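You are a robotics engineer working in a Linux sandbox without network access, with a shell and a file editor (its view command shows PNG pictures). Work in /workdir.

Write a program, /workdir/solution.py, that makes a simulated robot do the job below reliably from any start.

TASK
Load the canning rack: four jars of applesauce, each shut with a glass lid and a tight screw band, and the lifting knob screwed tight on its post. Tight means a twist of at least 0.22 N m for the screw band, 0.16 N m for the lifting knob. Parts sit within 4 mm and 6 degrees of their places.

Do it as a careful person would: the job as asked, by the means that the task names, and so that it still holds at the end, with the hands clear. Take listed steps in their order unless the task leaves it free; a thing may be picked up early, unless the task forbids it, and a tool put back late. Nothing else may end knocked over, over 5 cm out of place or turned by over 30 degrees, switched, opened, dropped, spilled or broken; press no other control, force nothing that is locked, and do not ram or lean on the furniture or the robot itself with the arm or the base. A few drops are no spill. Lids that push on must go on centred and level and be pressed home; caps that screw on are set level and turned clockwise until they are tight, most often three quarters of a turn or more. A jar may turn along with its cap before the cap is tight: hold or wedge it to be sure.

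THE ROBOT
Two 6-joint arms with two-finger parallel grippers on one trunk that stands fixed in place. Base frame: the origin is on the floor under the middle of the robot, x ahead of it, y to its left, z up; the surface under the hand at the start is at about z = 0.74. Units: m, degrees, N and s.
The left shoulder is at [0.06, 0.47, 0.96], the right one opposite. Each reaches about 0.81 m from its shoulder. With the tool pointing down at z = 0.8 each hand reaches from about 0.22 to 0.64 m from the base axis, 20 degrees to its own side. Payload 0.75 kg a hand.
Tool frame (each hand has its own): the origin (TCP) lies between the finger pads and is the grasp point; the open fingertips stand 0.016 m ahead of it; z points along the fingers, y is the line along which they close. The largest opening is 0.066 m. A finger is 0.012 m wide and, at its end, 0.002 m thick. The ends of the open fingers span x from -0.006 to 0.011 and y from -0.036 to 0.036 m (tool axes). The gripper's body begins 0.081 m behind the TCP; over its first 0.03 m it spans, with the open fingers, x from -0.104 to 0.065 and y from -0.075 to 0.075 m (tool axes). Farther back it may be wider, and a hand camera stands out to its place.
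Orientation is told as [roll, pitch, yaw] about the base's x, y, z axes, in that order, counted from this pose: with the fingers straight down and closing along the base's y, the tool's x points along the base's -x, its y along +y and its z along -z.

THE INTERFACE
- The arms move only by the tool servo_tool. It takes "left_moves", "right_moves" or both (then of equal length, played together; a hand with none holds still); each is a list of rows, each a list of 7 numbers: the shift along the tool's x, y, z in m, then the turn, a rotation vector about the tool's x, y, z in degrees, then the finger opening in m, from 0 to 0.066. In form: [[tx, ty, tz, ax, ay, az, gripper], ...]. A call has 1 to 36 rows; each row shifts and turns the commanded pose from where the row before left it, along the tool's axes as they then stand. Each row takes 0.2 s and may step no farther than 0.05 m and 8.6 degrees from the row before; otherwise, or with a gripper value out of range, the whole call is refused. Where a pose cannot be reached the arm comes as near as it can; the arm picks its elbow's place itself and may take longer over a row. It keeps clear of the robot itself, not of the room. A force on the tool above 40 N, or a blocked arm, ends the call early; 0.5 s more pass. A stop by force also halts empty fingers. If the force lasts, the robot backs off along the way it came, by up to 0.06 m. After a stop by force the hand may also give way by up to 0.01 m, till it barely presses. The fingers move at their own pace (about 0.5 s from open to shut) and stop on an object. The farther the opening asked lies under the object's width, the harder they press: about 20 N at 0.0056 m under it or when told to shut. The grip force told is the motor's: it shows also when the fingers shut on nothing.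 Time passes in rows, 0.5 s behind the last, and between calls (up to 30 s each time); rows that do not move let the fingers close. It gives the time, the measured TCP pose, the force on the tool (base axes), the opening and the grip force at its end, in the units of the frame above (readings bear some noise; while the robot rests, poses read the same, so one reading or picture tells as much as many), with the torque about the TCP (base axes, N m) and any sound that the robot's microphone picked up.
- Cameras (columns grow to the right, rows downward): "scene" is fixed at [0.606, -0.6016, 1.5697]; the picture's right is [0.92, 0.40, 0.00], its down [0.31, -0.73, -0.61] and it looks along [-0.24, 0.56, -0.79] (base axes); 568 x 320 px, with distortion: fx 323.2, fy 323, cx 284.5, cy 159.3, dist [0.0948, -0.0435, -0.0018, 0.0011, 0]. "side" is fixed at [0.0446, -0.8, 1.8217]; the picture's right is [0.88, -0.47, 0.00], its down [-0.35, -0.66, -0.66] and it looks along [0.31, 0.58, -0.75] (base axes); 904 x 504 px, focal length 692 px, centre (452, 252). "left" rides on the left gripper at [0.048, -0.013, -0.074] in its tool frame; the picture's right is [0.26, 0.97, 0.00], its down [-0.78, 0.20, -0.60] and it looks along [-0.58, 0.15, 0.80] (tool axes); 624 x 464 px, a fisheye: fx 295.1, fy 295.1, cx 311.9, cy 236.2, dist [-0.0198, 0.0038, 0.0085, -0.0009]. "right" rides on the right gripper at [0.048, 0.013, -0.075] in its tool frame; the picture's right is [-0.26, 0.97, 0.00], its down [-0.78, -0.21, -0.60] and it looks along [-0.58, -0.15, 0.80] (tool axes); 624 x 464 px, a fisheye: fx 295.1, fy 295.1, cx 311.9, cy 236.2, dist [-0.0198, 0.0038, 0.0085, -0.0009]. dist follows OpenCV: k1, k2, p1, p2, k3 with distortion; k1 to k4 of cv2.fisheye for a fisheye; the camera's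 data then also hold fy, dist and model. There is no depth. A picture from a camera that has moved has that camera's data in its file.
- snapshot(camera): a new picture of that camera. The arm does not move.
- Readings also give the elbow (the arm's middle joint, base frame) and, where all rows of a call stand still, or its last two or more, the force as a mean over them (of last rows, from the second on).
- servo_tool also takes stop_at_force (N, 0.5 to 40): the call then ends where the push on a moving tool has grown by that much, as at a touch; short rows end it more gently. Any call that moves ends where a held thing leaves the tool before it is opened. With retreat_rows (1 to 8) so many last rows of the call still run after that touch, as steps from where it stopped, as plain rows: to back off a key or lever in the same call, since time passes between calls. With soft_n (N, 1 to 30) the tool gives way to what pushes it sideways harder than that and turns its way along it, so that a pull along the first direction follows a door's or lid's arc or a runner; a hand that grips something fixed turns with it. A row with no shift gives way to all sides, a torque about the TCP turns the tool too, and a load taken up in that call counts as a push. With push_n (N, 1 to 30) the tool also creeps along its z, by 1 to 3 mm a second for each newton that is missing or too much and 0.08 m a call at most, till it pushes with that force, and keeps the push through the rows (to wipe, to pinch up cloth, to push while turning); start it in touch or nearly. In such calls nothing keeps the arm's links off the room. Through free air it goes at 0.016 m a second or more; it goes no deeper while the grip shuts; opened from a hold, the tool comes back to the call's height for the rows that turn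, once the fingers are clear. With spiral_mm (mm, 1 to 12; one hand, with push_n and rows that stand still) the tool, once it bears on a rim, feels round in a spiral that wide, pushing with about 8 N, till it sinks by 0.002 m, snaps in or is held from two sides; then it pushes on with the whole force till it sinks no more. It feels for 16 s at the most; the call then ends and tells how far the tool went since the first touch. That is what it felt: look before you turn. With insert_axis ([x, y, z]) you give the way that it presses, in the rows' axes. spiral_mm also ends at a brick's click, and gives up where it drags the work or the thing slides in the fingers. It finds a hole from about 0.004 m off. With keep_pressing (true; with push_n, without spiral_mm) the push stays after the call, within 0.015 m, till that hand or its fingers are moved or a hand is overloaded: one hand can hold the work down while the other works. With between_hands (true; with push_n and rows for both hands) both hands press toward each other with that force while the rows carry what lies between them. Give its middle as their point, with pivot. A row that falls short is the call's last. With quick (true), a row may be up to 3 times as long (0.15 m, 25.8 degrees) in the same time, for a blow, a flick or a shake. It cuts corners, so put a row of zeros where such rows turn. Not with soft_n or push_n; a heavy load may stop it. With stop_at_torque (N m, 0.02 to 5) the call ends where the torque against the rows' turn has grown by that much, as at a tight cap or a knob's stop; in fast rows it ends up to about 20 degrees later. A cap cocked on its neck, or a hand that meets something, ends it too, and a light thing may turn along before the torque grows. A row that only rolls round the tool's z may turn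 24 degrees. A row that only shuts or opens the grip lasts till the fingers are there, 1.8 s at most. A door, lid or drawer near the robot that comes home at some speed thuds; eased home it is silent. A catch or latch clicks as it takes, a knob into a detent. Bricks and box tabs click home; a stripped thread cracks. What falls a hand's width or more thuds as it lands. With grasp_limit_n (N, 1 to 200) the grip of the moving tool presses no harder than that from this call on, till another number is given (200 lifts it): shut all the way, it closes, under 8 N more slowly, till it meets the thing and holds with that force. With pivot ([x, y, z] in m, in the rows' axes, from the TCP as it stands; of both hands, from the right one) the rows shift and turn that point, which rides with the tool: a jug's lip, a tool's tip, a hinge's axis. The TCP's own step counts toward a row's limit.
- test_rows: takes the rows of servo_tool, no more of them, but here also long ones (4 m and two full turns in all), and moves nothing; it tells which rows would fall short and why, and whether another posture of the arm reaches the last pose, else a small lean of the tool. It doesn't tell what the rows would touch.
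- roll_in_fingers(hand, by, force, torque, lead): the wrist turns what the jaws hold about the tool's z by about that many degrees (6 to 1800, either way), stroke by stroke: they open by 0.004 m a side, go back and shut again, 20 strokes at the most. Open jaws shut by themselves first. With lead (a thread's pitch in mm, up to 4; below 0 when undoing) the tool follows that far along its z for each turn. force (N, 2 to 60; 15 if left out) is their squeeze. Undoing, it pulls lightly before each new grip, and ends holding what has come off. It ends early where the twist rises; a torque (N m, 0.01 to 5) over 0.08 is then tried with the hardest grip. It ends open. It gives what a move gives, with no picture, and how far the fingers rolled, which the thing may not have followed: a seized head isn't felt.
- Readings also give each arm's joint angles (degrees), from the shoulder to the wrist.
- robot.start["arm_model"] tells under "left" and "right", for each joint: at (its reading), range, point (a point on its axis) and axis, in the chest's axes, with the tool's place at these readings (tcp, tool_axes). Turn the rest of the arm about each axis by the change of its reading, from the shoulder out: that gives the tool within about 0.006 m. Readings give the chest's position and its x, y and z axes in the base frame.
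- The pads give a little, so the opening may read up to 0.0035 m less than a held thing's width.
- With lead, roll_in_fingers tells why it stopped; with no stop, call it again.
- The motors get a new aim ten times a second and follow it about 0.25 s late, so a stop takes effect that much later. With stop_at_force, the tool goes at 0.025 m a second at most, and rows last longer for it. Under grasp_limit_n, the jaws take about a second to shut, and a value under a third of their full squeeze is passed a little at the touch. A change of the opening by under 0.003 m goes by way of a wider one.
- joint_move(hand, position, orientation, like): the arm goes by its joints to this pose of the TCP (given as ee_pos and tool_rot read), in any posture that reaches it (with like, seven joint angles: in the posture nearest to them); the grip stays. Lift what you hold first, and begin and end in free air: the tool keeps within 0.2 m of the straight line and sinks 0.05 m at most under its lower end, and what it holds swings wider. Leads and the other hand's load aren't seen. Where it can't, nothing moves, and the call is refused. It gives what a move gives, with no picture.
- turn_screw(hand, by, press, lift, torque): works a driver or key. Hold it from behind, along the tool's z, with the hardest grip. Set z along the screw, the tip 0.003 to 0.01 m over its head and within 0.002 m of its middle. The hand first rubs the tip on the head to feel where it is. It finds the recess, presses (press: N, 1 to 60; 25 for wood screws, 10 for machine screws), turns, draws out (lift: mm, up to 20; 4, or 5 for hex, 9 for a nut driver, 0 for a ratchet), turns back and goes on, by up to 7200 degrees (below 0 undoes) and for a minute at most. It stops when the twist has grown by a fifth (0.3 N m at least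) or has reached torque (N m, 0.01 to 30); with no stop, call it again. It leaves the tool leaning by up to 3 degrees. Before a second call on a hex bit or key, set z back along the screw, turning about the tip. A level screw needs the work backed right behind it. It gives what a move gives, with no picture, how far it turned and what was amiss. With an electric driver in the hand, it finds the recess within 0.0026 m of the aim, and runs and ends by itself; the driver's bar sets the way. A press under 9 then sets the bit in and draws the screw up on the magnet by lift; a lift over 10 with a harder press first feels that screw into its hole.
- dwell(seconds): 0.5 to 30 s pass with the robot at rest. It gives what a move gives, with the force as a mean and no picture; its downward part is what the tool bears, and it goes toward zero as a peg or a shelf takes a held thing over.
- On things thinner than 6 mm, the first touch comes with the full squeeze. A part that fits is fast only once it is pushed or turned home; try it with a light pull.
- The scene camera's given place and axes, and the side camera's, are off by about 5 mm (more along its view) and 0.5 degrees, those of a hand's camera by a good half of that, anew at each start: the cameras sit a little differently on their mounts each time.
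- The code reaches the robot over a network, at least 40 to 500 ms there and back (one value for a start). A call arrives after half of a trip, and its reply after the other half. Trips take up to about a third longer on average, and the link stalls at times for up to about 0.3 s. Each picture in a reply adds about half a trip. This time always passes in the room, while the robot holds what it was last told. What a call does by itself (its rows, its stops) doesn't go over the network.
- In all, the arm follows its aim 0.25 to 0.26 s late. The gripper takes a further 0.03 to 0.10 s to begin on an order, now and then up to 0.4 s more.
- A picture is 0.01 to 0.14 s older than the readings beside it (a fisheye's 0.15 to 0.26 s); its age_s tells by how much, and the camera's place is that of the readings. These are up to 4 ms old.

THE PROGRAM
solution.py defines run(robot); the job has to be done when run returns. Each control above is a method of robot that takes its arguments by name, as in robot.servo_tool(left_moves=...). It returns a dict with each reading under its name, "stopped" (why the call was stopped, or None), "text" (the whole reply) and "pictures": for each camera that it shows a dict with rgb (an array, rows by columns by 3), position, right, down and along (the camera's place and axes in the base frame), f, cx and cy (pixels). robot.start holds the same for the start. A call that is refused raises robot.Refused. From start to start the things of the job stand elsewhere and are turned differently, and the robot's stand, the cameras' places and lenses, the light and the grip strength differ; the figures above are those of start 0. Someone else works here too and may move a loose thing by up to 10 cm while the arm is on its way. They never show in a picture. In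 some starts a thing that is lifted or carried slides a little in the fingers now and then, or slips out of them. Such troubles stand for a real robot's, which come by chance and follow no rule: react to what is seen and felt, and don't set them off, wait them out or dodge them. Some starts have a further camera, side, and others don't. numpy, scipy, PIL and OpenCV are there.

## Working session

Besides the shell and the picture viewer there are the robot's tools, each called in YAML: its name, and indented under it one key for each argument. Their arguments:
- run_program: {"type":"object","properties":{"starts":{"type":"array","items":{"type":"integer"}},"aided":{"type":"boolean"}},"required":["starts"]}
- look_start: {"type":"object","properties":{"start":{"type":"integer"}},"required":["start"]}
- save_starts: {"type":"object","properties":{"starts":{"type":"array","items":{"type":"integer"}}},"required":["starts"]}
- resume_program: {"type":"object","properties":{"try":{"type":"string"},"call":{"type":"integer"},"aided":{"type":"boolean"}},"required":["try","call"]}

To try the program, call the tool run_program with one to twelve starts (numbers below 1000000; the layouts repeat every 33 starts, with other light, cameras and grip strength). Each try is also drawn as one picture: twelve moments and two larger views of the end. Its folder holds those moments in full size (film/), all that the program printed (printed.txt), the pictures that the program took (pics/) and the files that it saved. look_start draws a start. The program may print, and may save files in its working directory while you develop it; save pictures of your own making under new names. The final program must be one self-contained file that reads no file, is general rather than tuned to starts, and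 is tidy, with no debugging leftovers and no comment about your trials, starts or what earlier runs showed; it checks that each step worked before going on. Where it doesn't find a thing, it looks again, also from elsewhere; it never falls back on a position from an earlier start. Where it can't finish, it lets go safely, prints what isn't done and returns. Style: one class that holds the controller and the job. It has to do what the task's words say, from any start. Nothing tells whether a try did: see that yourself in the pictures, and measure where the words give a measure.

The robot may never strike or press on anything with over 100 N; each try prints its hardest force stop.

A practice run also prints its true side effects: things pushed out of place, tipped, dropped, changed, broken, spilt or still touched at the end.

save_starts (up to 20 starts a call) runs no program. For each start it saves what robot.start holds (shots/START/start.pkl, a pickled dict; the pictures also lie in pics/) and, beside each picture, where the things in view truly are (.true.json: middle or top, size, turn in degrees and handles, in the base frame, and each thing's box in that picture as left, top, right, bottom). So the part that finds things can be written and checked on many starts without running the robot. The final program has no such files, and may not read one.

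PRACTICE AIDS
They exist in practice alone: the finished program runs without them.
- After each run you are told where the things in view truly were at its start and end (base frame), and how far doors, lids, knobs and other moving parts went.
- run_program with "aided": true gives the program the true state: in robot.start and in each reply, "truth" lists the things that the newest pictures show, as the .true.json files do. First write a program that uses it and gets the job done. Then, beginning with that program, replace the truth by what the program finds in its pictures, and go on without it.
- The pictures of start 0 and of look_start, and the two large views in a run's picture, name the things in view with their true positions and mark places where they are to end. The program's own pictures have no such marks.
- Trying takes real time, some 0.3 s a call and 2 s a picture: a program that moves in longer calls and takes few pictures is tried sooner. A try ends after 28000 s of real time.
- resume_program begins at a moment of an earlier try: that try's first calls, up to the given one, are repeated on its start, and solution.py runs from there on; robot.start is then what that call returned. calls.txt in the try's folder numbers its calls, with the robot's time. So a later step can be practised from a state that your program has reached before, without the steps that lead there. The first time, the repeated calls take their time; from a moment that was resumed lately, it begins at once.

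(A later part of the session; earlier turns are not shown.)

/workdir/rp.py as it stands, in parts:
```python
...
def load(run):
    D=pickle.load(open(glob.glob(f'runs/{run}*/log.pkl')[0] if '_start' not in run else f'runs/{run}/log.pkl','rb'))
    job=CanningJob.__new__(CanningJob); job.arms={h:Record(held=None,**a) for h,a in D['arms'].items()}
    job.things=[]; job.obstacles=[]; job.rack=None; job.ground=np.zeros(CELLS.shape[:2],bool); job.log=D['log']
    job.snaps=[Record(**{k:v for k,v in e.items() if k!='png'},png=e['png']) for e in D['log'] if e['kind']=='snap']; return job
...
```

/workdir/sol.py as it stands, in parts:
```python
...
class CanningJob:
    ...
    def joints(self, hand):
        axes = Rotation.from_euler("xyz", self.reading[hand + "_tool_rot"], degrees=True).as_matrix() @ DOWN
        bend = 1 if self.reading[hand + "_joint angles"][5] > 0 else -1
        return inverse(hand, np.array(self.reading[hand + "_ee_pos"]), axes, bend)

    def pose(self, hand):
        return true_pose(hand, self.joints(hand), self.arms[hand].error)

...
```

View /workdir/runs/028_start23/film.png

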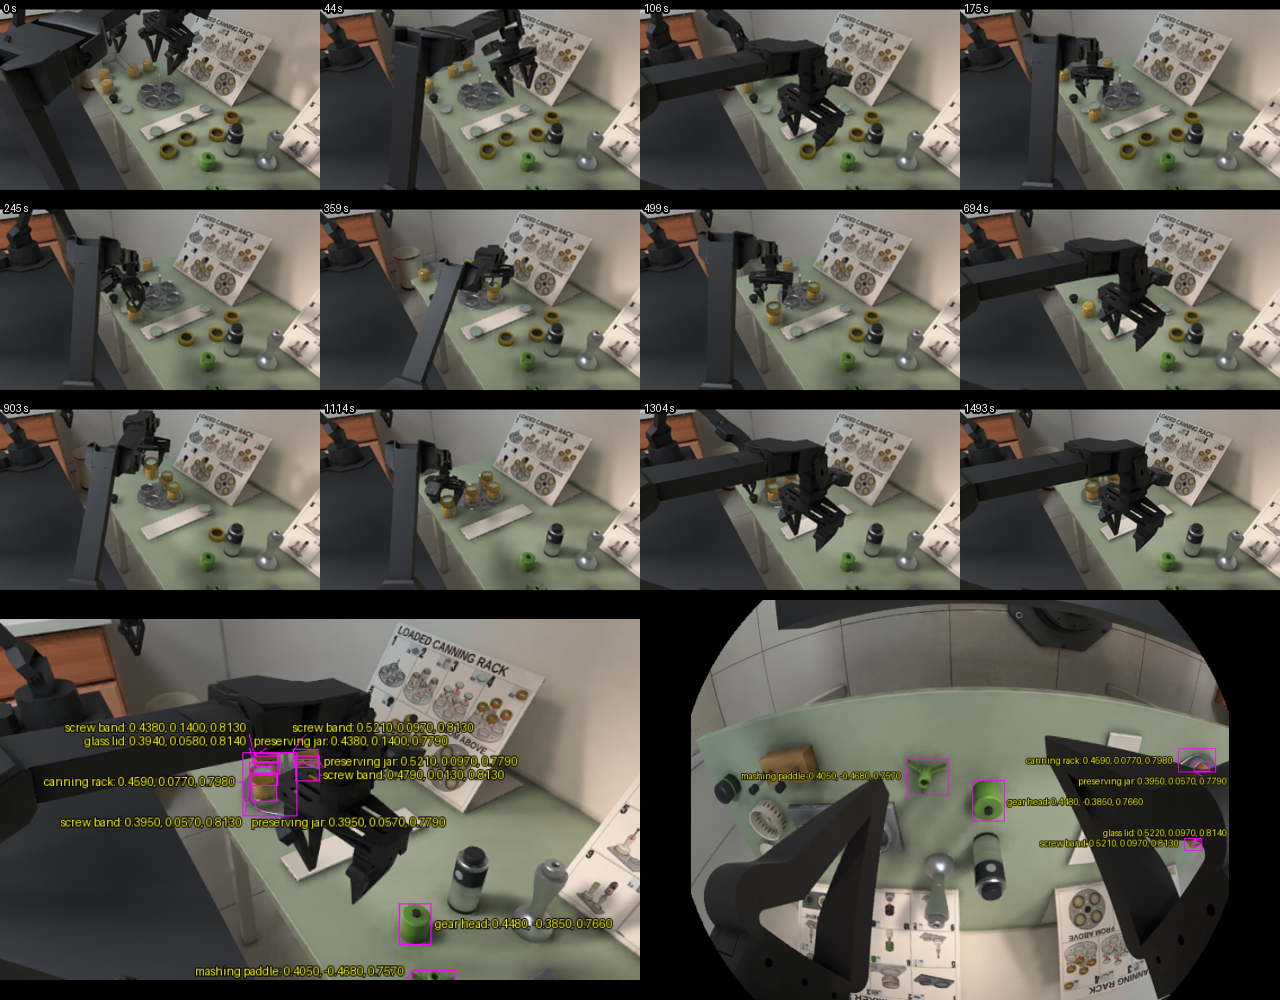

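```bash
cd /workdir && grep -v "inhand\|settle" runs/028_start17/ev.txt | cut -c1-150 | sed -n '5,200p' | grep -v "roll r 40\|roll r 1[12]. q6 0" | awk 'NR>18' | head -90
```

```text
  98   219   lower r [1.  2.5 6.6] F [-0.4, 0.0, 10.5]
 101   223   seen lidded[ 0.285 -0.044  0.74 ] lean3.4 err[3.7 3.2 0.2] tilt0
 107   239   lower r [1.6 2.5 7.3] F [-1.7, -3.1, 6.6]
 110   243   seen lidded[ 0.286 -0.043  0.74 ] lean3.5 err[5.2 3.9 0.2] tilt0
 114   253   lower r [0.7 1.2 6.2] F [-0.8, -3.5, 5.9]
 118   259   seen banded[ 0.286 -0.042  0.746] lean0.3 err[3.3 2.2 6.5] tilt0
 118   259  screw_band banded[ 0.286 -0.042  0.746]
 121   263   seen banded[ 0.286 -0.042  0.746] lean0.2 err[3.4 2.3 6.5] tilt0
 126   274   lower r [-0.3 -1.6  0.4] F [-0.9, -2.0, -0.2]
 127   275   grip r 0.0551 31.7
 128   279   roll r 320 q6 159 T 0.04 z0.8232 F [0.9, 0.3, 0.7] 0.0551 False
 132   288   grip r 0.0556 32.5
 141   309   grip l 0.0 21.8
 144   317   lower r [-0.2  0.3  1.3] F [-2.4, -4.0, 0.3]
 149   330  TROUBLE the left hand has missed the jar
 149   330  recover
 151   333  screw_band banded[ 0.286 -0.042  0.746]
 154   336   seen banded[ 0.286 -0.04   0.746] lean0.2 err[-6.5 -2.3  6.4] tilt0
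 159   347   lower r [ 2.1 -0.   0.8] F [1.4, 3.3, -1.3]
 160   349   grip r 0.0557 31.9
 161   353   roll r 320 q6 159 T 0.07 z0.8234 F [0.3, 1.2, 0.8] 0.0557 False
 165   361   grip r 0.0553 31.7
 174   382   lower r [2.  2.6 2.4] F [-0.2, -4.0, 2.8]
 179   394  TROUBLE the jar has not come up with its band
 179   394  recover
 181   398  screw_band banded[ 0.286 -0.04   0.746]
 184   401   seen banded[ 0.283 -0.036  0.747] lean0.3 err[-9.6 -6.5  7. ] tilt0
 189   412   lower r [ 1.1  0.9 -0.4] F [1.9, 2.7, 0.3]
 190   414   grip r 0.0553 31.8
 191   418   roll r 320 q6 159 T 0.05 z0.8221 F [1.6, 1.0, -0.1] 0.0552 False
 195   426   grip r 0.0545 32.0
 203   445   lower r [ 0.5  0.3 -1.2] F [0.0, -1.7, -1.4]
 208   457  TROUBLE the jar has not come up with its band
 208   457  recover
 210   460  screw_band banded[ 0.283 -0.036  0.747]
 213   464   seen banded[ 0.284 -0.031  0.743] lean0.1 err[-0.7 -2.6  2.7] tilt0
 218   475   lower r [0.9 0.5 1. ] F [1.7, 2.6, 0.3]
 219   476   grip r 0.0549 32.2
 220   480   roll r 320 q6 159 T -0.02 z0.8189 F [0.9, 1.2, 0.4] 0.0549 False
 224   489   grip r 0.0546 31.4
 233   510   grip l 0.0518 31.5
 233   510   side [ 0.2816 -0.0295  0.8356] jar [0.283, -0.025, 0.836] F [0.7, -1.6, 0.7] [1.5, 3.6, -3.7]
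 235   526   roll r 279 q6 159 T 0.09 z0.8800 F [-0.2, 5.3, -4.9] 0.0546 False
 239   534   grip r 0.0548 31.8
 240   544   STOP stopped in row 36 (right hand): the torque grew by the amount asked; the commanded pose is now the measured on
 240   544   roll r 319 q6 12 T -0.27 z0.8789 F [1.6, 2.5, -0.6] 0.0547 True
 241   545   roll r 4 q6 12 T 0.35 z0.8788 F [-3.1, -5.5, -0.3] 0.0547 False
 242   546   roll r 4 q6 16 T 0.58 z0.8788 F [-1.0, -0.1, 1.0] 0.0545 False
 246   555   lower r [-0.7 -1.6 -1.4] F [-0.1, -0.1, 0.2]
 251   566  carry_out PLAN left shut[ 0.284 -0.03   0.74 ]->rack [ 0.539 -0.003  0.745] t30 y0/-30 c-100.0
 255   576   rack True [ 0.4936 -0.0477  0.74  ] 1.4 err[-1.4  1.3  0.5] tilt0
 258   581   seen shut[ 0.29  -0.021  0.739] lean1.1 err[-0.8 -0.1 -1.5] tilt0
 263   592   lower l [ 0.5  0.3 -0.7] F [0.1, -0.7, -1.1]
 264   593   grip l 0.0548 32.5
 266   598   rack True [ 0.492  -0.0512  0.74  ] 1.5 err[-3.  -2.2  0.5] tilt0
 271   611   lower l [1.5 1.1 1.4] F [-0.5, 0.8, -2.9]
 275   617   seen shut[ 0.539 -0.005  0.742] lean0.7 err[-1.5 -1.9 -2.5] tilt0
 275   617  carry_out PLAN left jar[0.534 0.12  0.74 ]->table [0.288 0.012 0.74 ] t0 y0/0 c11.3
 278   622   seen jar[0.535 0.123 0.74 ] lean0.7 err[-0.8  1.7  0.3] tilt0
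 287   644   lower l [0.7 0.3 0.7] F [5.8, -4.7, -1.7]
 288   645   grip l 0.055 31.8
 294   659   lower l [ 0.8 -1.8  3.1] F [-2.0, 1.9, 2.7]
 298   665   seen jar[0.289 0.009 0.74 ] lean0.4 err[-1.4  1.4  0.1] tilt0
 298   665  carry_out PLAN right lid[ 0.555 -0.207  0.746]->jar [0.289 0.009 0.803] t0 y0/0 c0.1
 303   677   seen lid[ 0.551 -0.204  0.744] lean7.6 err[-1.3 -1.4 -3.7] tilt0
 309   690   lower r [ 0.9  0.2 -0.8] F [-2.2, -0.1, -1.2]
 310   691   grip r 0.0471 18.7
 312   697   seen jar[0.289 0.006 0.74 ] lean0.4 err[-1.  -2.1 -0.1] tilt0
 320   718   lower r [0.5 2.9 6.3] F [-3.3, -5.5, 2.7]
 324   723   seen lidded[0.287 0.007 0.74 ] lean16.1 err[-1.9 -3.1 -0. ] tilt0
 324   723  carry_out PLAN right band[ 0.281 -0.364  0.74 ]->lidded [0.287 0.007 0.802] t0 y-10/0 c0.1
 327   729   seen band[ 0.28  -0.364  0.74 ] lean0.0 err[-1.6 -2.2  0.4] tilt0
 331   738   lower r [-0.6 -0.2 -0.4] F [-1.5, -0.8, -0.9]
 332   740   grip r 0.0557 31.8
 334   745   seen lidded[0.287 0.007 0.74 ] lean2.3 err[-1.6 -2.6  0.1] tilt0
 338   755   lower r [0.9 0.8 2.3] F [-1.0, -3.5, 3.6]
 342   761   seen banded[0.288 0.009 0.743] lean0.1 err[-0.9 -2.3  2.9] tilt0
 342   761  screw_band banded[0.288 0.009 0.743]
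 345   765   seen banded[0.288 0.009 0.743] lean0.1 err[-0.8 -2.3  3. ] tilt0
 350   776   lower r [ 0.6 -0.2 -0.9] F [1.9, 2.7, -0.7]
 351   778   grip r 0.055 32.6
 352   782   roll r 320 q6 159 T 0.0 z0.8177 F [4.4, 6.2, -0.4] 0.055 False
 356   790   grip r 0.0549 31.6
 366   815   grip l 0.051 32.1
 370   825   lower r [1.1 1.4 1.6] F [1.0, 1.4, 2.2]
 375   838  TROUBLE the left hand has missed the jar
 375   838  recover
 379   846  END ['3 jars are not shut and loaded', 'the knob is not tight']
```

```bash
cd /workdir && grep -v "^ *File\|^    \S\|\^\^" runs/028_start0/ev.txt | cut -c1-170 | tail -42
```

```text
 105   223   settle r [ 0.3 -0.1  0.5]
 108   228   lower r [ 0.2  0.6 -0.1] F [-0.3, -0.7, -0.6]
 109   230   grip r 0.0553 19.9
 110   234   roll r 320 q6 159 T 0.03 z0.8185 F [1.3, -0.8, -0.2] 0.0552 False
 114   242   grip r 0.0554 19.4
 115   243   roll r 40 q6 -120 T 0.02 z0.8173 F [-2.1, -2.5, 0.1] 0.0554 False
 122   260   settle l [0.1 0.2 1.1]
 124   264   grip l 0.0516 19.6
 124   264   side [0.3219 0.0114 0.8284] jar [0.321, 0.014, 0.834] F [-0.1, -0.7, -0.3] [0.4, -0.8, -4.2]
 126   279   roll r 279 q6 159 T 0.02 z0.8770 F [-3.3, -3.4, -6.0] 0.0557 False
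 130   287   grip r 0.0556 20.2
 131   298   STOP stopped in row 36 (right hand): the torque grew by the amount asked; the commanded pose is now the measured on
 131   298   roll r 319 q6 13 T -0.15 z0.8725 F [-3.0, -5.9, 0.4] 0.0547 True
 132   299   roll r 4 q6 16 T 0.22 z0.8725 F [-0.1, -1.4, -1.3] 0.0546 False
 133   300   roll r 4 q6 19 T 0.31 z0.8721 F [3.2, 6.8, 4.0] 0.0546 False
 134   301   roll r 4 q6 23 T 0.36 z0.8718 F [-0.3, 1.3, 0.7] 0.0546 False
 135   302   roll r 4 q6 27 T 0.32 z0.8715 F [2.3, 6.2, 4.2] 0.0539 False
 136   303   roll r 4 q6 32 T 0.11 z0.8717 F [-6.9, -7.4, -0.2] 0.052 False
 137   304   roll r 4 q6 35 T 0.23 z0.8714 F [-2.0, -1.6, 0.9] 0.0516 False
 138   305   roll r 4 q6 39 T 0.4 z0.8717 F [-0.3, 2.6, 1.7] 0.0506 False
 143   314   grip r 0.0553 19.4
 146   322   lower r [0.2 0.6 1.1] F [2.4, 6.3, 5.5]
 149   328   roll r 162 q6 0 T 0.02 z0.8444 F [-1.6, -3.1, -2.2] 0.0662 False
 151   334  carry_out PLAN left shut[0.321 0.012 0.74 ]->rack [0.599 0.041 0.745] t35 y10/-30 c-102.1
 155   344   rack True [ 0.555  -0.0057  0.74  ] 1.0 err[0.  0.3 0.5] tilt0
 158   349   seen shut[0.325 0.015 0.741] lean0.9 err[ 1.1 -0.2  0.6] tilt0
 160   354   settle l [0.1 0.7 1.3]
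 162   357   lower l [-0.   0.5 -0.2] F [-1.0, 0.5, -0.7]
 163   358   grip l 0.055 19.9
 165   363   inhand shut [45.2 -0.7 63.1] lean3.1 err[0.2 0.2 0.3] tilt1
 165   363   rack False [ 0.555  -0.0057  0.74  ] 1.0 err[0.  0.3 0.5] tilt0
 165   363  TROUBLE the rack has been moved
 165   363  recover
 166   366   STOP stopped in row 10 (left hand): the force on the tool passed its limit at 40 N (the readings are from after the
 166   366  Traceback (most recent call last):
RuntimeError: the rack has been moved

During handling of the above exception, another exception occurred:

Traceback (most recent call last):
RuntimeError: stopped in row 10 (left hand): the force on the tool passed its limit at 40 N (the readings are from after the stop); the commanded pose is now the measured
```

```bash
cd /workdir && for r in 23 17 5 0; do echo == $r; awk '/carry_out PLAN .* lid\[/{p=1} /screw_band/{p=0} p' runs/028_start$r/ev.txt | grep -v "grip\|carry_out" | cut -c12-110 | tr -s ' ' | grep -v "seen lid\[\|seen band\[" | paste -sd' ' | sed 's/seen banded/\n  BANDED/g; s/inhand band/\n  band/g; s/inhand lid/\nLID/g' | sed 's/\[ *0\.[0-9]* *-*0\.[0-9]* *0\.74 *\]//g; s/tilt0//g'| cut -c1-330 ; done
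```

```text
== 23
 settle r [ 0.1 -0.6 0.5]  settle r [ 0.1 0.5 -0.3]  lower r [ 0.1 0. -0.6] F [1.4, 1.0, -1.0]  
LID [ 4.1 -0.4 18.1] lean0.5 err[-1.3 0.6 -0.5] tilt1  seen jar lean0.7 err[-0. 0.1 -0.2]   settle r [ 0.2 -0.2 -0.4]  lower r [1.2 2.6 4.3] F [-2.7, -4.8, 3.8]  seen lidded lean13.7 err[-1.6 -0.7 -0.3]   settle r [0.1 0. 0.4]  lower r [ 0.2 -0.2 0.2] F [-2.5, -1.1, -1.7]  
  band [ 4.2 -0.5 18.9] lean0.5 err[-0.8 0.6 -0.7]   seen lidded lean6.6 err[-0.8 -0. -0.2]   settle r [-0.1 0.4 -0.4]  lower r [-0.6 -0.3 0.7] F [-1.9, -1.6, -0.4]  
  BANDED[ 0.349 -0.062 0.742] lean0.1 err[-0.8 0.3 2.1]   settle r [-0.5 0.4 0.4]  settle r [-0.5 0. -0.5]  lower r [ 0.4 -0.6 0.7] F [-2.8, -6.5, -0.6]  
LID [ 4.2 -0.4 20.6] lean0.2 err[-1.2 0.1 -0.4] tilt1  seen jar lean0.4 err[0.6 0.7 0.1]   settle r [-0.6 -0.1 0.2]  lower r [-0.1 0.8 1. ] F [-1.5, -1.5, 0.4]  seen lidded lean14.0 err[-0.4 0.9 -0.3]   settle r [-0.6 0.1 0.5]  lower r [-0.2 0.2 0.1] F [-3.4, -0.8, -1.2]  
  band [ 3.9 -0.5 19. ] lean0.8 err[-1. 0.8 -1.2]   seen lidded lean2.2 err[ 0. 1.8 -0.2]   settle r [ 0.3 -0.3 -0.4]  lower r [ 0.5 -0.1 0.9] F [-0.1, -2.1, -0.6]  
  BANDED[ 0.34 -0.075 0.742] lean0.2 err[-0.6 -0.2 2.1]   settle r [-0. -0.4 0.8]  settle r [ 0.1 0.2 -0.5]  lower r [1.7 2.1 0.7] F [1.6, 2.4, -1.4]  
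LID [ 6.7 -0.3 19.4] lean0.5 err[ 0. 0.4 -1. ] tilt1  seen jar lean0.1 err[0.3 0.5 0. ]   settle r [-0.1 -0.2 0.6]  lower r [0.4 0.4 0.9] F [1.6, 1.3, -0.6]  seen lidded lean16.0 err[-1.4 0.6 -0.3]   settle r [-0.6 0.3 -1.7]  lower r [2.1 0.3 2.5] F [2.0, -0.3, -0.3]  
  band [12.6 -0.5 21.2] lean1.8 err[-0.5 0.1 -0.5]   seen lidded lean2.6 err[-1. 0.6 0. ]   settle r [0.2 0. 0.8]  lower r [1. 1. 0.7] F [-0.1, -0.1, -1.1]  
  BANDED lean0.8 err[0.4 1. 0.5]   TEXT right hand out of reach, approached as far as the arm can: row 6 (row 6: joint 2 at its end   TROUBLE a pose is out of reach  recover  settle r [ 0.4 -0.3 -1.2]  lower r [ 0.3 0.6 -2.2] F [0.5, 0.5, -0.7]  
LID [ 9.8 -0.5 20.3] lean7.3 err[-0.8 0.9 -4.1] tilt1  seen jar lean0.6 err[-1. 0.1 -0.1]   settle r [-0.4 0.1 0.8]  lower r [ 0.2 -0.4 0.6] F [0.8, -1.2, -0.6]  seen lidded lean0.9 err[-1.9 -1.6 -0. ]   settle r [0.1 0.1 1.2]  lower r [-0.6 1.1 -0.4] F [0.4, 0.1, -0.4]  
  band [10.1 -0.5 19.6] lean1.7 err[-0.6 0.7 -0.4]   
  band [ 9.9 -0.6 20. ] lean19.1 err[-0.7 0.5 -1.4] tilt18  seen lidded lean2.7 err[-1.4 -0.5 -0. ]   settle r [0. 0.2 1.9]  lower r [ 0.6 -0.9 0.6] F [-2.9, -4.5, -2.2]  
  BANDED lean0.7 err[0.9 2.1 0.2] 
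== 17
 settle r [0.1 0.2 0.5]  lower r [1.6 3.1 4. ] F [-2.4, -3.5, 12.0]  
LID [ 8.7 0. 22.1] lean0.7 err[ -8.2 -12.2 -4.9] tilt32  seen jar lean0.5 err[-0.3 -2. -0.1]   settle r [0.3 0.4 1.5]  lower r [1.1 2.7 3.2] F [1.5, 1.4, 2.9]  seen lidded lean11.6 err[3.3 3.4 0.5]   settle r [ 0.5 -0.5 -1.4]  lower r [ 0.1 -1.1 -1.6] F [-0.3, -1.9, 0.1]  
  band [ 3. -0.7 17. ] lean2.2 err[-1.6 -3.2 0.3]   seen lidded lean3.5 err[3.4 3.4 0.2]   settle r [-0.3 0.5 0.6]  lower r [1. 2.5 6.6] F [-0.4, 0.0, 10.5]  
  band [ 3.2 -0.7 16.8] lean1.6 err[-1.4 -3.9 0.4] tilt2  seen lidded lean3.4 err[3.7 3.2 0.2]   settle r [-0.2 0.4 -0.3]  lower r [1.6 2.5 7.3] F [-1.7, -3.1, 6.6]  
  band [ 3.4 -0.8 16.7] lean2.1 err[-1.9 -3.5 1. ] tilt3  seen lidded lean3.5 err[5.2 3.9 0.2]   settle r [ 0.3 0.4 -0.3]  lower r [0.7 1.2 6.2] F [-0.8, -3.5, 5.9]  
  BANDED[ 0.286 -0.042 0.746] lean0.3 err[3.3 2.2 6.5]   settle r [0.6 0.7 0.1]  lower r [ 0.9 0.2 -0.8] F [-2.2, -0.1, -1.2]  
LID [ 4.6 -0.4 18.4] lean1.0 err[-1. -2.6 0.4] tilt1  seen jar lean0.4 err[-1. -2.1 -0.1]   settle r [-0.2 0.1 -0.2]  lower r [0.5 2.9 6.3] F [-3.3, -5.5, 2.7]  seen lidded lean16.1 err[-1.9 -3.1 -0. ]   settle r [0.3 0.9 1.7]  lower r [-0.6 -0.2 -0.4] F [-1.5, -0.8, -0.9]  
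  band [ 3.8 -0.9 19. ] lean1.7 err[-1.5 -2.5 0.9]   seen lidded lean2.3 err[-1.6 -2.6 0.1]   settle r [-0.3 -0.6 -0.5]  lower r [0.9 0.8 2.3] F [-1.0, -3.5, 3.6]  
  BANDED[0.288 0.009 0.743] lean0.1 err[-0.9 -2.3 2.9] 
== 5
 settle r [-0.2 0.5 -0. ]  lower r [ 0.4 -0.1 0.1] F [1.2, 0.4, -1.3]  
LID [ 5.5 -0.4 18.1] lean1.7 err[ 0.3 1. -0.7]   
LID [ 5.4 -0.7 18.2] lean2.2 err[ 0. 1.2 -0.8] tilt3  
LID [ 6. -0.8 17. ] lean20.5 err[-0.1 1. -0.2] tilt20  seen jar lean0.7 err[ 2.4 2. -0.1]   settle r [ 0. -0.5 -0.1]  lower r [1.8 2.8 6.7] F [-2.0, -4.9, 2.2]  seen lidded lean14.1 err[4.3 5.7 0.5]   settle r [ 0. 0.2 -0.7]  lower r [ 0.6 -0.9 -0.2] F [1.7, 0.9, -1.2]  
  band [ 4. -1. 18.1] lean3.1 err[ 0.3 0.9 -1.1] tilt3  seen lidded lean0.7 err[4.4 6.1 0.2]   settle r [ 0.5 -0.4 -1.7]  lower r [1.2 1.5 5.2] F [2.6, 4.3, 7.0]  
  BANDED[0.294 0.023 0.748] lean0.3 err[5.4 6.2 7.6] 
== 0
 settle r [ 0.1 -0.4 -0.6]  lower r [-0.1 1.5 -0.9] F [7.0, 5.2, 1.2]  
LID [ 4.7 -0.5 17. ] lean2.2 err[-2.7 -0.6 -1.1] tilt3  seen jar lean0.4 err[-2.5 0.5 -0. ]   settle r [-0.2 0.4 0. ]  lower r [0.7 0.7 1.1] F [-4.7, -9.1, -0.5]  seen lidded lean13.1 err[-2.3 -0.3 -0.2]   settle r [-0.4 0.3 0.2]  lower r [-0.1 0.1 -0.3] F [-2.8, -0.4, -1.5]  
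  band [ 3.6 -0.6 18.9] lean3.9 err[-2. -0.9 -0.3] tilt3  seen lidded lean3.6 err[-2. 0.4 -0.1]   settle r [-0.1 0.1 -0.7]  lower r [0.9 0.2 0.8] F [-0.4, -1.7, 1.5]  
  BANDED[0.321 0.012 0.742] lean0.1 err[-2.7 -1.1 2. ] 
```

View /workdir/runs/028_start0/film.png

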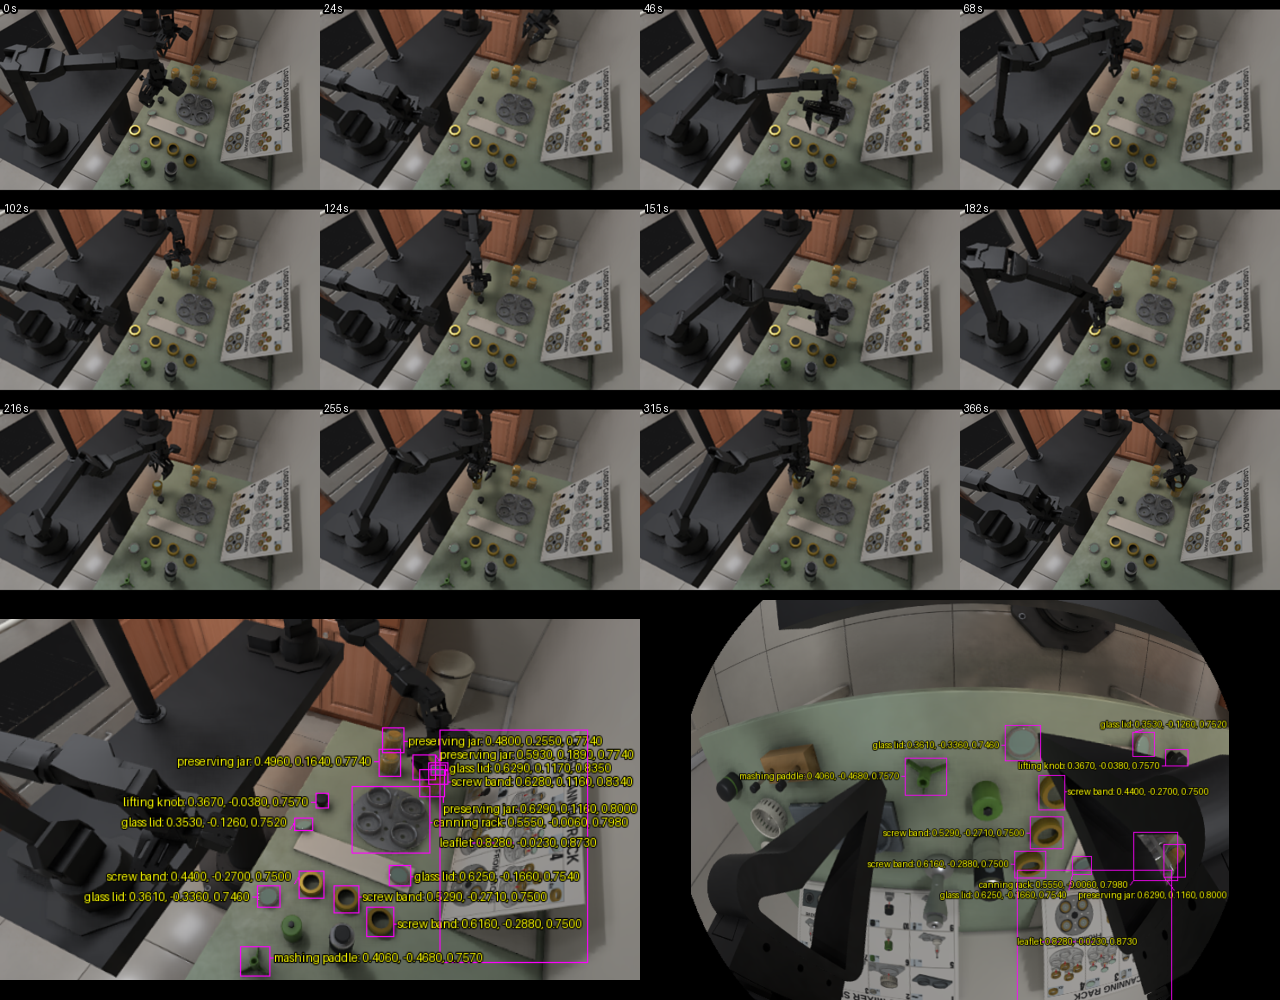

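```bash
cd /workdir && cat > t21.py <<'EOF'
from rp import *
def dump(run,n0,n1,hand):
    job=load(run); last=None
    for e in job.log:
        if e['kind']!='snap' and n0<=e['n']<=n1:
            job.reading=e['r']; q=job.joints(hand); p=job.pose(hand)[0]
            print(e['n'],e['kind'][:5],len(e['args'].get(hand+'_moves',[])),'q',q.round(2),'p',(p*1000).round(1),'F',e['r'][hand+'_contact_force'],'T',e['r'][hand+'_wrist_torque'],e['r'][hand+'_grip_width'])
if __name__=='__main__':
    dump(sys.argv[1],int(sys.argv[2]),int(sys.argv[3]),sys.argv[4])
EOF
python t21.py 028_start17 313 321 right; echo; python t21.py 028_start5 80 86 right; python - <<'EOF'
from rp import *
job=load('028_start0')
print([e for e in job.log if e['n']==133][0]['r']['text'])
print([e for e in job.log if e['n']==163][0]['r']['text'])
EOF
```

```text
313 servo 9 q [61.95 54.35 53.66  6.05 72.97  2.39] p [290.8  11.9 844.9] F [2.0, 3.3, -1.7] T [0.02, -0.04, -0.01] 0.0471
314 servo 9 q [61.75 55.08 54.66  5.91 71.54  2.4 ] p [292.    9.3 833.2] F [-3.7, -6.9, -0.8] T [0.14, -0.1, 0.0] 0.0471
315 servo 9 q [61.95 55.44 54.19  6.02 71.83  2.49] p [290.3  10.9 832.1] F [0.9, 0.9, -1.5] T [-0.14, 0.03, 0.04] 0.0471
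316 servo 9 q [61.99 54.95 55.02  6.02 70.95  2.84] p [289.9  10.8 832.6] F [-2.3, -5.2, -1.6] T [0.19, -0.07, 0.02] 0.0471
317 servo 9 q [61.84 55.25 54.63  5.92 71.36  2.76] p [291.4  10.  831.7] F [1.4, 3.6, -1.0] T [-0.16, 0.03, 0.02] 0.0471
318 servo 9 q [61.92 55.34 54.37  6.02 71.76  2.34] p [290.4  10.3 832.1] F [0.6, 1.7, -1.2] T [-0.11, 0.07, -0.01] 0.0471
319 servo 8 q [61.98 55.64 54.99  5.92 69.92  2.67] p [291.2  12.6 826.3] F [0.7, 0.8, 5.3] T [-0.02, 0.14, 0.07] 0.0471
320 servo 7 q [61.95 55.39 55.52  6.12 69.16  2.29] p [291.1  13.1 826.1] F [-3.3, -5.5, 2.7] T [0.12, -0.01, -0.02] 0.0471
321 servo 2 q [61.94 55.35 55.56  6.12 69.13  2.47] p [291.2  13.  826.2] F [-3.4, -4.9, 0.6] T [0.15, -0.07, -0.02] 0.0647

81 servo 9 q [65.45 58.23 48.26 -3.26 74.5  -1.48] p [292.3  20.4 840.2] F [-3.0, -5.9, -2.7] T [0.14, -0.12, 0.02] 0.0471
82 servo 9 q [65.39 59.05 48.66 -3.07 73.18 -1.52] p [292.7  21.1 830.4] F [2.0, 2.0, -0.9] T [-0.11, 0.08, 0.02] 0.0471
83 servo 9 q [65.47 58.83 48.98 -3.18 72.86 -1.79] p [292.3  21.3 830.8] F [-2.7, -7.0, -2.2] T [0.2, 0.02, 0.0] 0.0471
84 servo 8 q [65.49 59.08 49.54 -3.27 71.28 -1.36] p [293.3  23.1 825.8] F [-4.6, -9.5, -0.5] T [0.17, -0.12, 0.04] 0.0471
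85 servo 7 q [65.48 59.19 49.45 -3.26 70.86 -1.35] p [294.   24.6 825.2] F [-2.0, -4.9, 2.2] T [-0.11, -0.04, -0.01] 0.0471
86 servo 2 q [65.51 59.24 49.4  -3.25 70.56 -1.31] p [294.3  25.8 825. ] F [-1.7, -4.6, 0.6] T [0.11, -0.08, -0.02] 0.0651
time: 300.2
left_ee_pos: [0.3404, 0.0185, 0.8313]
left_tool_rot: [-102.4, -87.6, 25.3]
left_contact_force: [1.4, 3.0, -3.2]
left_wrist_torque: [-0.26, -0.01, -0.34]
left_grip_width: 0.0518
left_finger_force: 19.6
left_joint angles: [47.5, 47.9, 0.0, 115.4, -30.6, -76.0, 10.7]
left_elbow: [0.2399, 0.2762, 1.1182]
right_ee_pos: [0.3197, 0.0154, 0.8716]
right_tool_rot: [-1.2, -0.3, 42.8]
right_contact_force: [3.2, 6.8, 4.0]
right_wrist_torque: [-0.26, 0.08, 0.31]
right_grip_width: 0.0546
right_finger_force: 18.3
right_joint angles: [62.3, 45.7, 0.0, 55.1, -1.3, 79.4, 19.7]
right_elbow: [0.1782, -0.2442, 1.1241]
right joints allow a turn about the tool's z of: [150.0, -190.0]
chest position: [0.0, -0.0, 0.9602]
chest axes: [[1.0, 0.0, 0.0], [0.0, 1.0, 0.0], [0.0, 0.0, 1.0]]
time: 358.1
left_ee_pos: [0.3292, 0.0173, 0.8179]
left_tool_rot: [-2.9, -34.5, -44.9]
left_contact_force: [-0.2, 0.4, 0.5]
left_mean force: [-0.25, 1.26, 0.2]
left_wrist_torque: [0.17, 0.02, 0.11]
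left_grip_width: 0.055
left_finger_force: 19.9
left_joint angles: [61.7, 29.6, 0.0, 104.6, -29.4, 13.5, 42.5]
left_elbow: [0.1557, 0.2968, 1.1926]
right_ee_pos: [0.2756, -0.4202, 0.9987]
right_tool_rot: [-1.2, -0.1, 13.8]
right_contact_force: [3.6, 0.2, -0.5]
right_mean force: [2.95, 0.66, -0.45]
right_wrist_torque: [0.02, -0.06, -0.01]
right_grip_width: 0.0662
right_finger_force: 0.1
right_joint angles: [14.1, -25.1, 0.0, 126.3, -1.2, 78.8, 0.5]
right_elbow: [-0.009, -0.4909, 1.2555]
left joints allow a turn about the tool's z of: [220.0, -130.0]
chest position: [0.0, -0.0, 0.9602]
chest axes: [[1.0, 0.0, 0.0], [0.0, 1.0, 0.0], [0.0, 0.0, 1.0]]
```

```bash
cd /workdir && python rp.py 028_start0:165 028_start5:80,89,108 028_start17:312,324,342,224
```

```text
(no output)
```

View /workdir/v/m.png

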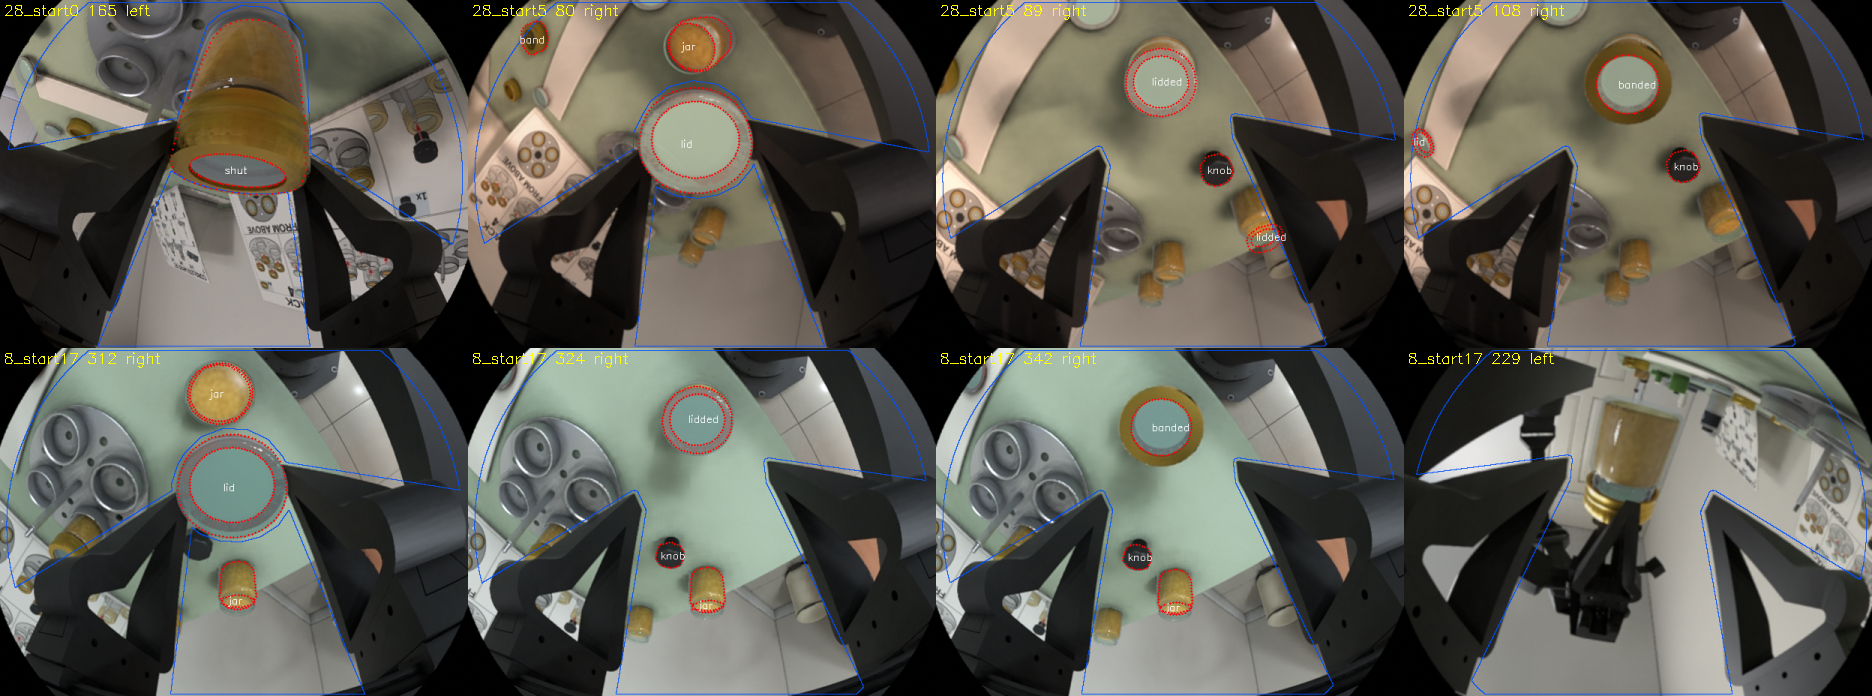

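```bash
cd /workdir && cat tt.py; python tt.py 028_start5 .29 .016 75 175 | cut -c1-250; python tt.py 028_start17 .285 -.045 80 225 | cut -c1-250; python rp.py 028_start5:76,78,100 028_start17:76,80,85,93,101
```

```text
# truth near a place over a run: python tt.py RUN x y n0 n1
from rp import *
job=load(sys.argv[1]); x,y=map(float,sys.argv[2:4]); n0,n1=map(int,sys.argv[4:6])
for e in job.snaps:
    if n0<=e.n<=n1: print(e.n,e.hand[0],*['%s%s t%d y%d'%(t['name'].split()[-1],np.round(t['centre'],4),t['tilt'],t['yaw']) for t in e.truth if length(np.array(t['centre'][:2])-(x,y))<.04])
76 r jar[0.288 0.014 0.774] t0 y64 lid[0.304 0.047 0.881] t0 y-155
78 r jar[0.288 0.014 0.774] t0 y64 lid[0.303 0.041 0.904] t3 y-155
80 r jar[0.288 0.014 0.774] t0 y64
89 r jar[0.289 0.015 0.774] t0 y64 lid[0.292 0.019 0.813] t12 y-157
92 r jar[0.289 0.015 0.774] t0 y64 lid[0.292 0.019 0.813] t12 y-157
96 r jar[0.289 0.015 0.774] t0 y64 lid[0.292 0.019 0.813] t12 y-157
100 r jar[0.289 0.015 0.774] t0 y64 lid[0.292 0.019 0.813] t12 y-157 band[0.307 0.049 0.893] t3 y129
108 r jar[0.289 0.017 0.774] t0 y64 lid[0.294 0.022 0.813] t16 y-156 band[0.294 0.022 0.818] t1 y129
111 r jar[0.289 0.017 0.774] t0 y64 lid[0.294 0.022 0.813] t16 y-156 band[0.294 0.022 0.818] t1 y129
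114 r jar[0.289 0.017 0.774] t0 y64 lid[0.294 0.022 0.813] t16 y-156 band[0.294 0.022 0.818] t1 y129
127 l jar[0.288 0.023 0.774] t0 y54 lid[0.293 0.025 0.813] t13 y157 band[0.293 0.025 0.94 ] t0 y129
141 r jar[0.288 0.024 0.774] t0 y54 lid[0.294 0.025 0.813] t14 y157 band[0.294 0.026 0.818] t2 y129
144 r jar[0.288 0.024 0.774] t0 y54 lid[0.294 0.025 0.813] t14 y157 band[0.294 0.026 0.818] t2 y129
157 l jar[0.298 0.029 0.774] t0 y0 lid[0.294 0.026 0.813] t11 y56 band[0.295 0.028 0.938] t3 y129
171 r jar[0.298 0.029 0.774] t0 y-1 lid[0.298 0.029 0.809] t0 y56 band[0.298 0.029 0.813] t0 y131
81 r jar[ 0.281 -0.048  0.774] t0 y100 lid[ 0.285 -0.043  0.813] t16 y-16
84 r jar[ 0.281 -0.048  0.774] t0 y100 lid[ 0.285 -0.043  0.813] t16 y-16
89 r jar[ 0.281 -0.048  0.774] t0 y100 lid[ 0.285 -0.043  0.813] t16 y-16
93 r jar[ 0.281 -0.048  0.774] t0 y100 lid[ 0.285 -0.043  0.813] t16 y-16
101 r jar[ 0.281 -0.047  0.774] t0 y99 lid[ 0.285 -0.042  0.813] t17 y-18
110 r jar[ 0.281 -0.047  0.774] t0 y100 lid[ 0.286 -0.041  0.813] t17 y-21
118 r jar[ 0.283 -0.044  0.774] t0 y101 lid[ 0.287 -0.04   0.813] t14 y-20 band[ 0.287 -0.039  0.818] t2 y-131
121 r jar[ 0.283 -0.044  0.774] t0 y101 lid[ 0.287 -0.04   0.813] t14 y-20 band[ 0.287 -0.039  0.818] t2 y-131
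124 r jar[ 0.283 -0.044  0.774] t0 y101 lid[ 0.287 -0.04   0.813] t14 y-20 band[ 0.287 -0.039  0.818] t2 y-131
137 l jar[ 0.292 -0.038  0.774] t0 y22 lid[ 0.287 -0.039  0.813] t11 y-139 band[ 0.287 -0.038  0.887] t4 y-131
154 r jar[ 0.292 -0.038  0.774] t0 y22 lid[ 0.288 -0.038  0.812] t11 y-139 band[ 0.287 -0.038  0.817] t4 y-131
157 r jar[ 0.292 -0.038  0.774] t0 y22 lid[ 0.288 -0.038  0.812] t11 y-139 band[ 0.287 -0.038  0.817] t4 y-131
170 l jar[ 0.295 -0.031  0.774] t0 y129 lid[ 0.29  -0.034  0.813] t16 y-73 band[ 0.285 -0.035  0.888] t9 y-128
184 r jar[ 0.293 -0.03   0.774] t0 y128 lid[ 0.287 -0.032  0.813] t16 y-75 band[ 0.285 -0.033  0.818] t11 y-129
187 r jar[ 0.293 -0.03   0.774] t0 y128 lid[ 0.287 -0.032  0.813] t16 y-75 band[ 0.285 -0.033  0.818] t11 y-129
200 l jar[ 0.285 -0.027  0.774] t0 y-129 lid[ 0.284 -0.032  0.813] t12 y-15 band[ 0.284 -0.03   0.894] t19 y-128
213 r jar[ 0.285 -0.028  0.774] t0 y-129 lid[ 0.286 -0.028  0.809] t0 y-16 band[ 0.285 -0.028  0.813] t0 y-127
216 r jar[ 0.285 -0.028  0.774] t0 y-129 lid[ 0.286 -0.028  0.809] t0 y-16 band[ 0.285 -0.028  0.813] t0 y-127
```

View /workdir/v/m.png

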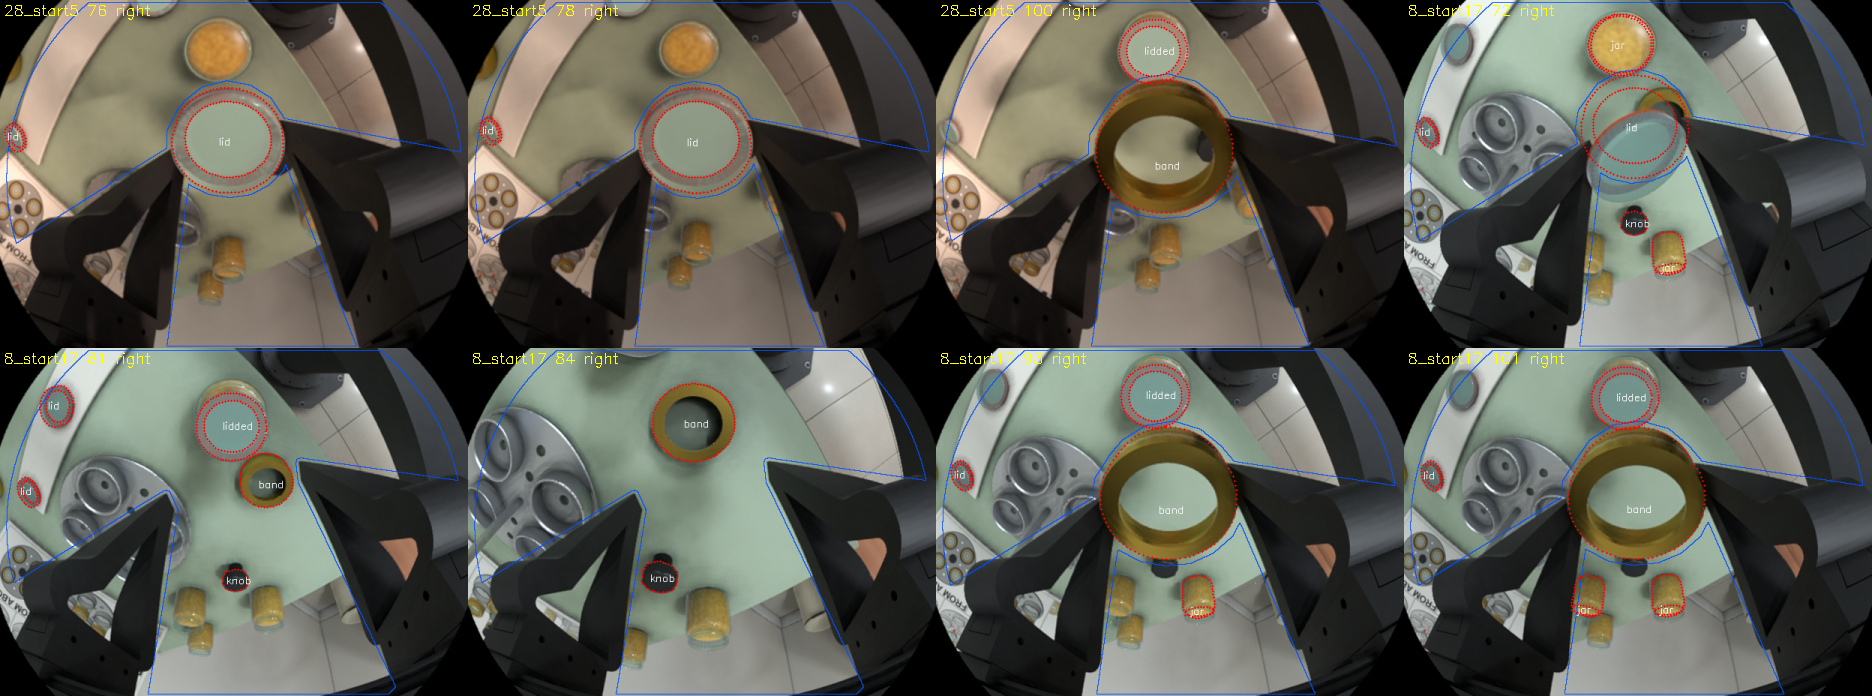

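```bash
cd /workdir && python t21.py 028_start0 163 166 left; cat t17.py; python - <<'EOF'
from rp import *
job=load('028_start0')
e=[e for e in job.log if e['n']==166][0]; print(np.array(e['args']['left_moves']).round(4)); print(e['r']['text'][:900])
EOF
```

```text
163 servo 2 q [-61.78  40.87  93.35  29.83  13.47 -43.09] p [325.1  15.2 819.4] F [-0.2, 0.4, 0.5] T [0.17, 0.02, 0.11] 0.055
164 servo 19 q [-30.23  63.06  37.6  -27.64  53.65  46.86] p [587.2  73.8 878.9] F [5.3, -1.7, -1.6] T [0.1, 0.15, -0.11] 0.055
166 servo 14 q [-29.79  70.06  30.42  -7.85  52.92   9.76] p [630.4 116.3 832.3] F [-11.5, 5.6, -1.9] T [-0.02, -0.15, -0.02] 0.0544
from ev import *
from t9 import why
def one(run):
    out=[]
    for n,T,v in views(run):
        DD=None
        for t in T:
            k={b:a for a,b in NM.items() if a in('jar','lid','band','knob')}.get(t['name'])
            if not k: continue
            part=PARTS[k]; at=np.array(t['centre'])-Z*part.height/2
            ang=lean_of(v.eye-at-Z*part.mark); rng=length(v.eye-at-Z*part.mark)
            vis=(sample(v.clear,project(v,np.vstack([ring(part.radius,z) for z in(0,part.height)])+at))>.99).mean()
            if at[2]>.76 or ang>56 or rng>.3 or vis<.9: continue
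            DD=DD or detect(v,0)
            if not any(NM[d.kind]==t['name'] and length((d.at+d.axes[:,2]*part.height/2-t['centre'])[:2])<.015 for d in DD):
                w=why(v,k,t)
                if w: out.append(' '.join(map(str,(k,run[9:],n,'t%d'%t['tilt'],w[0],*(['%s%s'%c for c in w[1]] if 'like0' in w[0] else [])))))
    return out
if __name__=='__main__':
    runs=[d[5:] for r in sys.argv[1:] for d in sorted(glob.glob(f'runs/{r}*'))]
    print('\n'.join(sorted(sum(Pool(2).map(one,runs,1),[]))))
[[ 0.0106  0.0006  0.0104  0.662   1.2896 -0.0199  0.    ]
 [-0.0045  0.0153  0.0014 -1.8519  0.8559 -2.8727  0.    ]
 [-0.0026  0.0124 -0.0002 -2.0374  0.6114 -3.1031  0.    ]
 [-0.0012  0.0108 -0.0015 -2.2787  0.4652 -3.3945  0.    ]
 [-0.0007  0.0096 -0.0024 -2.4021  0.2673 -3.575   0.    ]
 [-0.0149  0.0078 -0.0238 -3.0387 -1.9385 -3.2877  0.    ]
 [ 0.0004  0.006  -0.0041 -2.3103 -0.155  -3.5104  0.    ]
 [ 0.0019  0.0021 -0.0051 -2.0602 -0.3361 -3.1998  0.    ]
 [ 0.0054  0.0039 -0.0073 -2.0176 -0.5059 -3.1796  0.    ]
 [ 0.0105  0.0026 -0.0097 -1.7461 -0.6299 -2.8688  0.    ]
 [ 0.0178  0.0018 -0.013  -1.3949 -0.7071 -2.504   0.    ]
 [ 0.      0.      0.      0.      0.      0.      0.    ]
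 [ 0.      0.      0.      0.      0.      0.      0.    ]
 [ 0.0056  0.0021  0.0086 -0.0449  0.9516 -0.1112  0.    ]]
time: 365.7
left_ee_pos: [0.6326, 0.1171, 0.8329]
left_tool_rot: [-3.7, -27.3, -35.4]
left_contact_force: [-11.5, 5.6, -1.9]
left_wrist_torque: [-0.02, -0.15, -0.02]
left_grip_width: 0.0544
left_finger_force: 19.9
left_joint angles: [29.8, 58.8, 0.0, 41.6, 7.8, 52.9, -9.8]
left_elbow: [0.3096, 0.3259, 1.0628]
right_ee_pos: [0.2753, -0.4201, 0.999]
right_tool_rot: [-1.2, -0.1, 13.8]
right_contact_force: [-0.1, 0.0, -0.9]
right_wrist_torque: [0.03, -0.14, 0.01]
right_grip_width: 0.0662
right_finger_force: 0.0
right_joint angles: [14.1, -25.2, 0.0, 126.3, -1.2, 78.8, 0.5]
right_elbow: [-0.0141, -0.4883, 1.2549]
left joints allow a turn about the tool's z of: [160.0, -180.0]
chest position: [0.0, -0.0, 0.9602]
chest axes: [[1.0, 0.0, -0.0001], [0.0, 1.0, 0.0], [0.0001, 0.0, 1.0]]
stops so far: 1, the hardest at 40 N
stopped in row 10 (left hand): the force on the tool passed its limit at 40 
```

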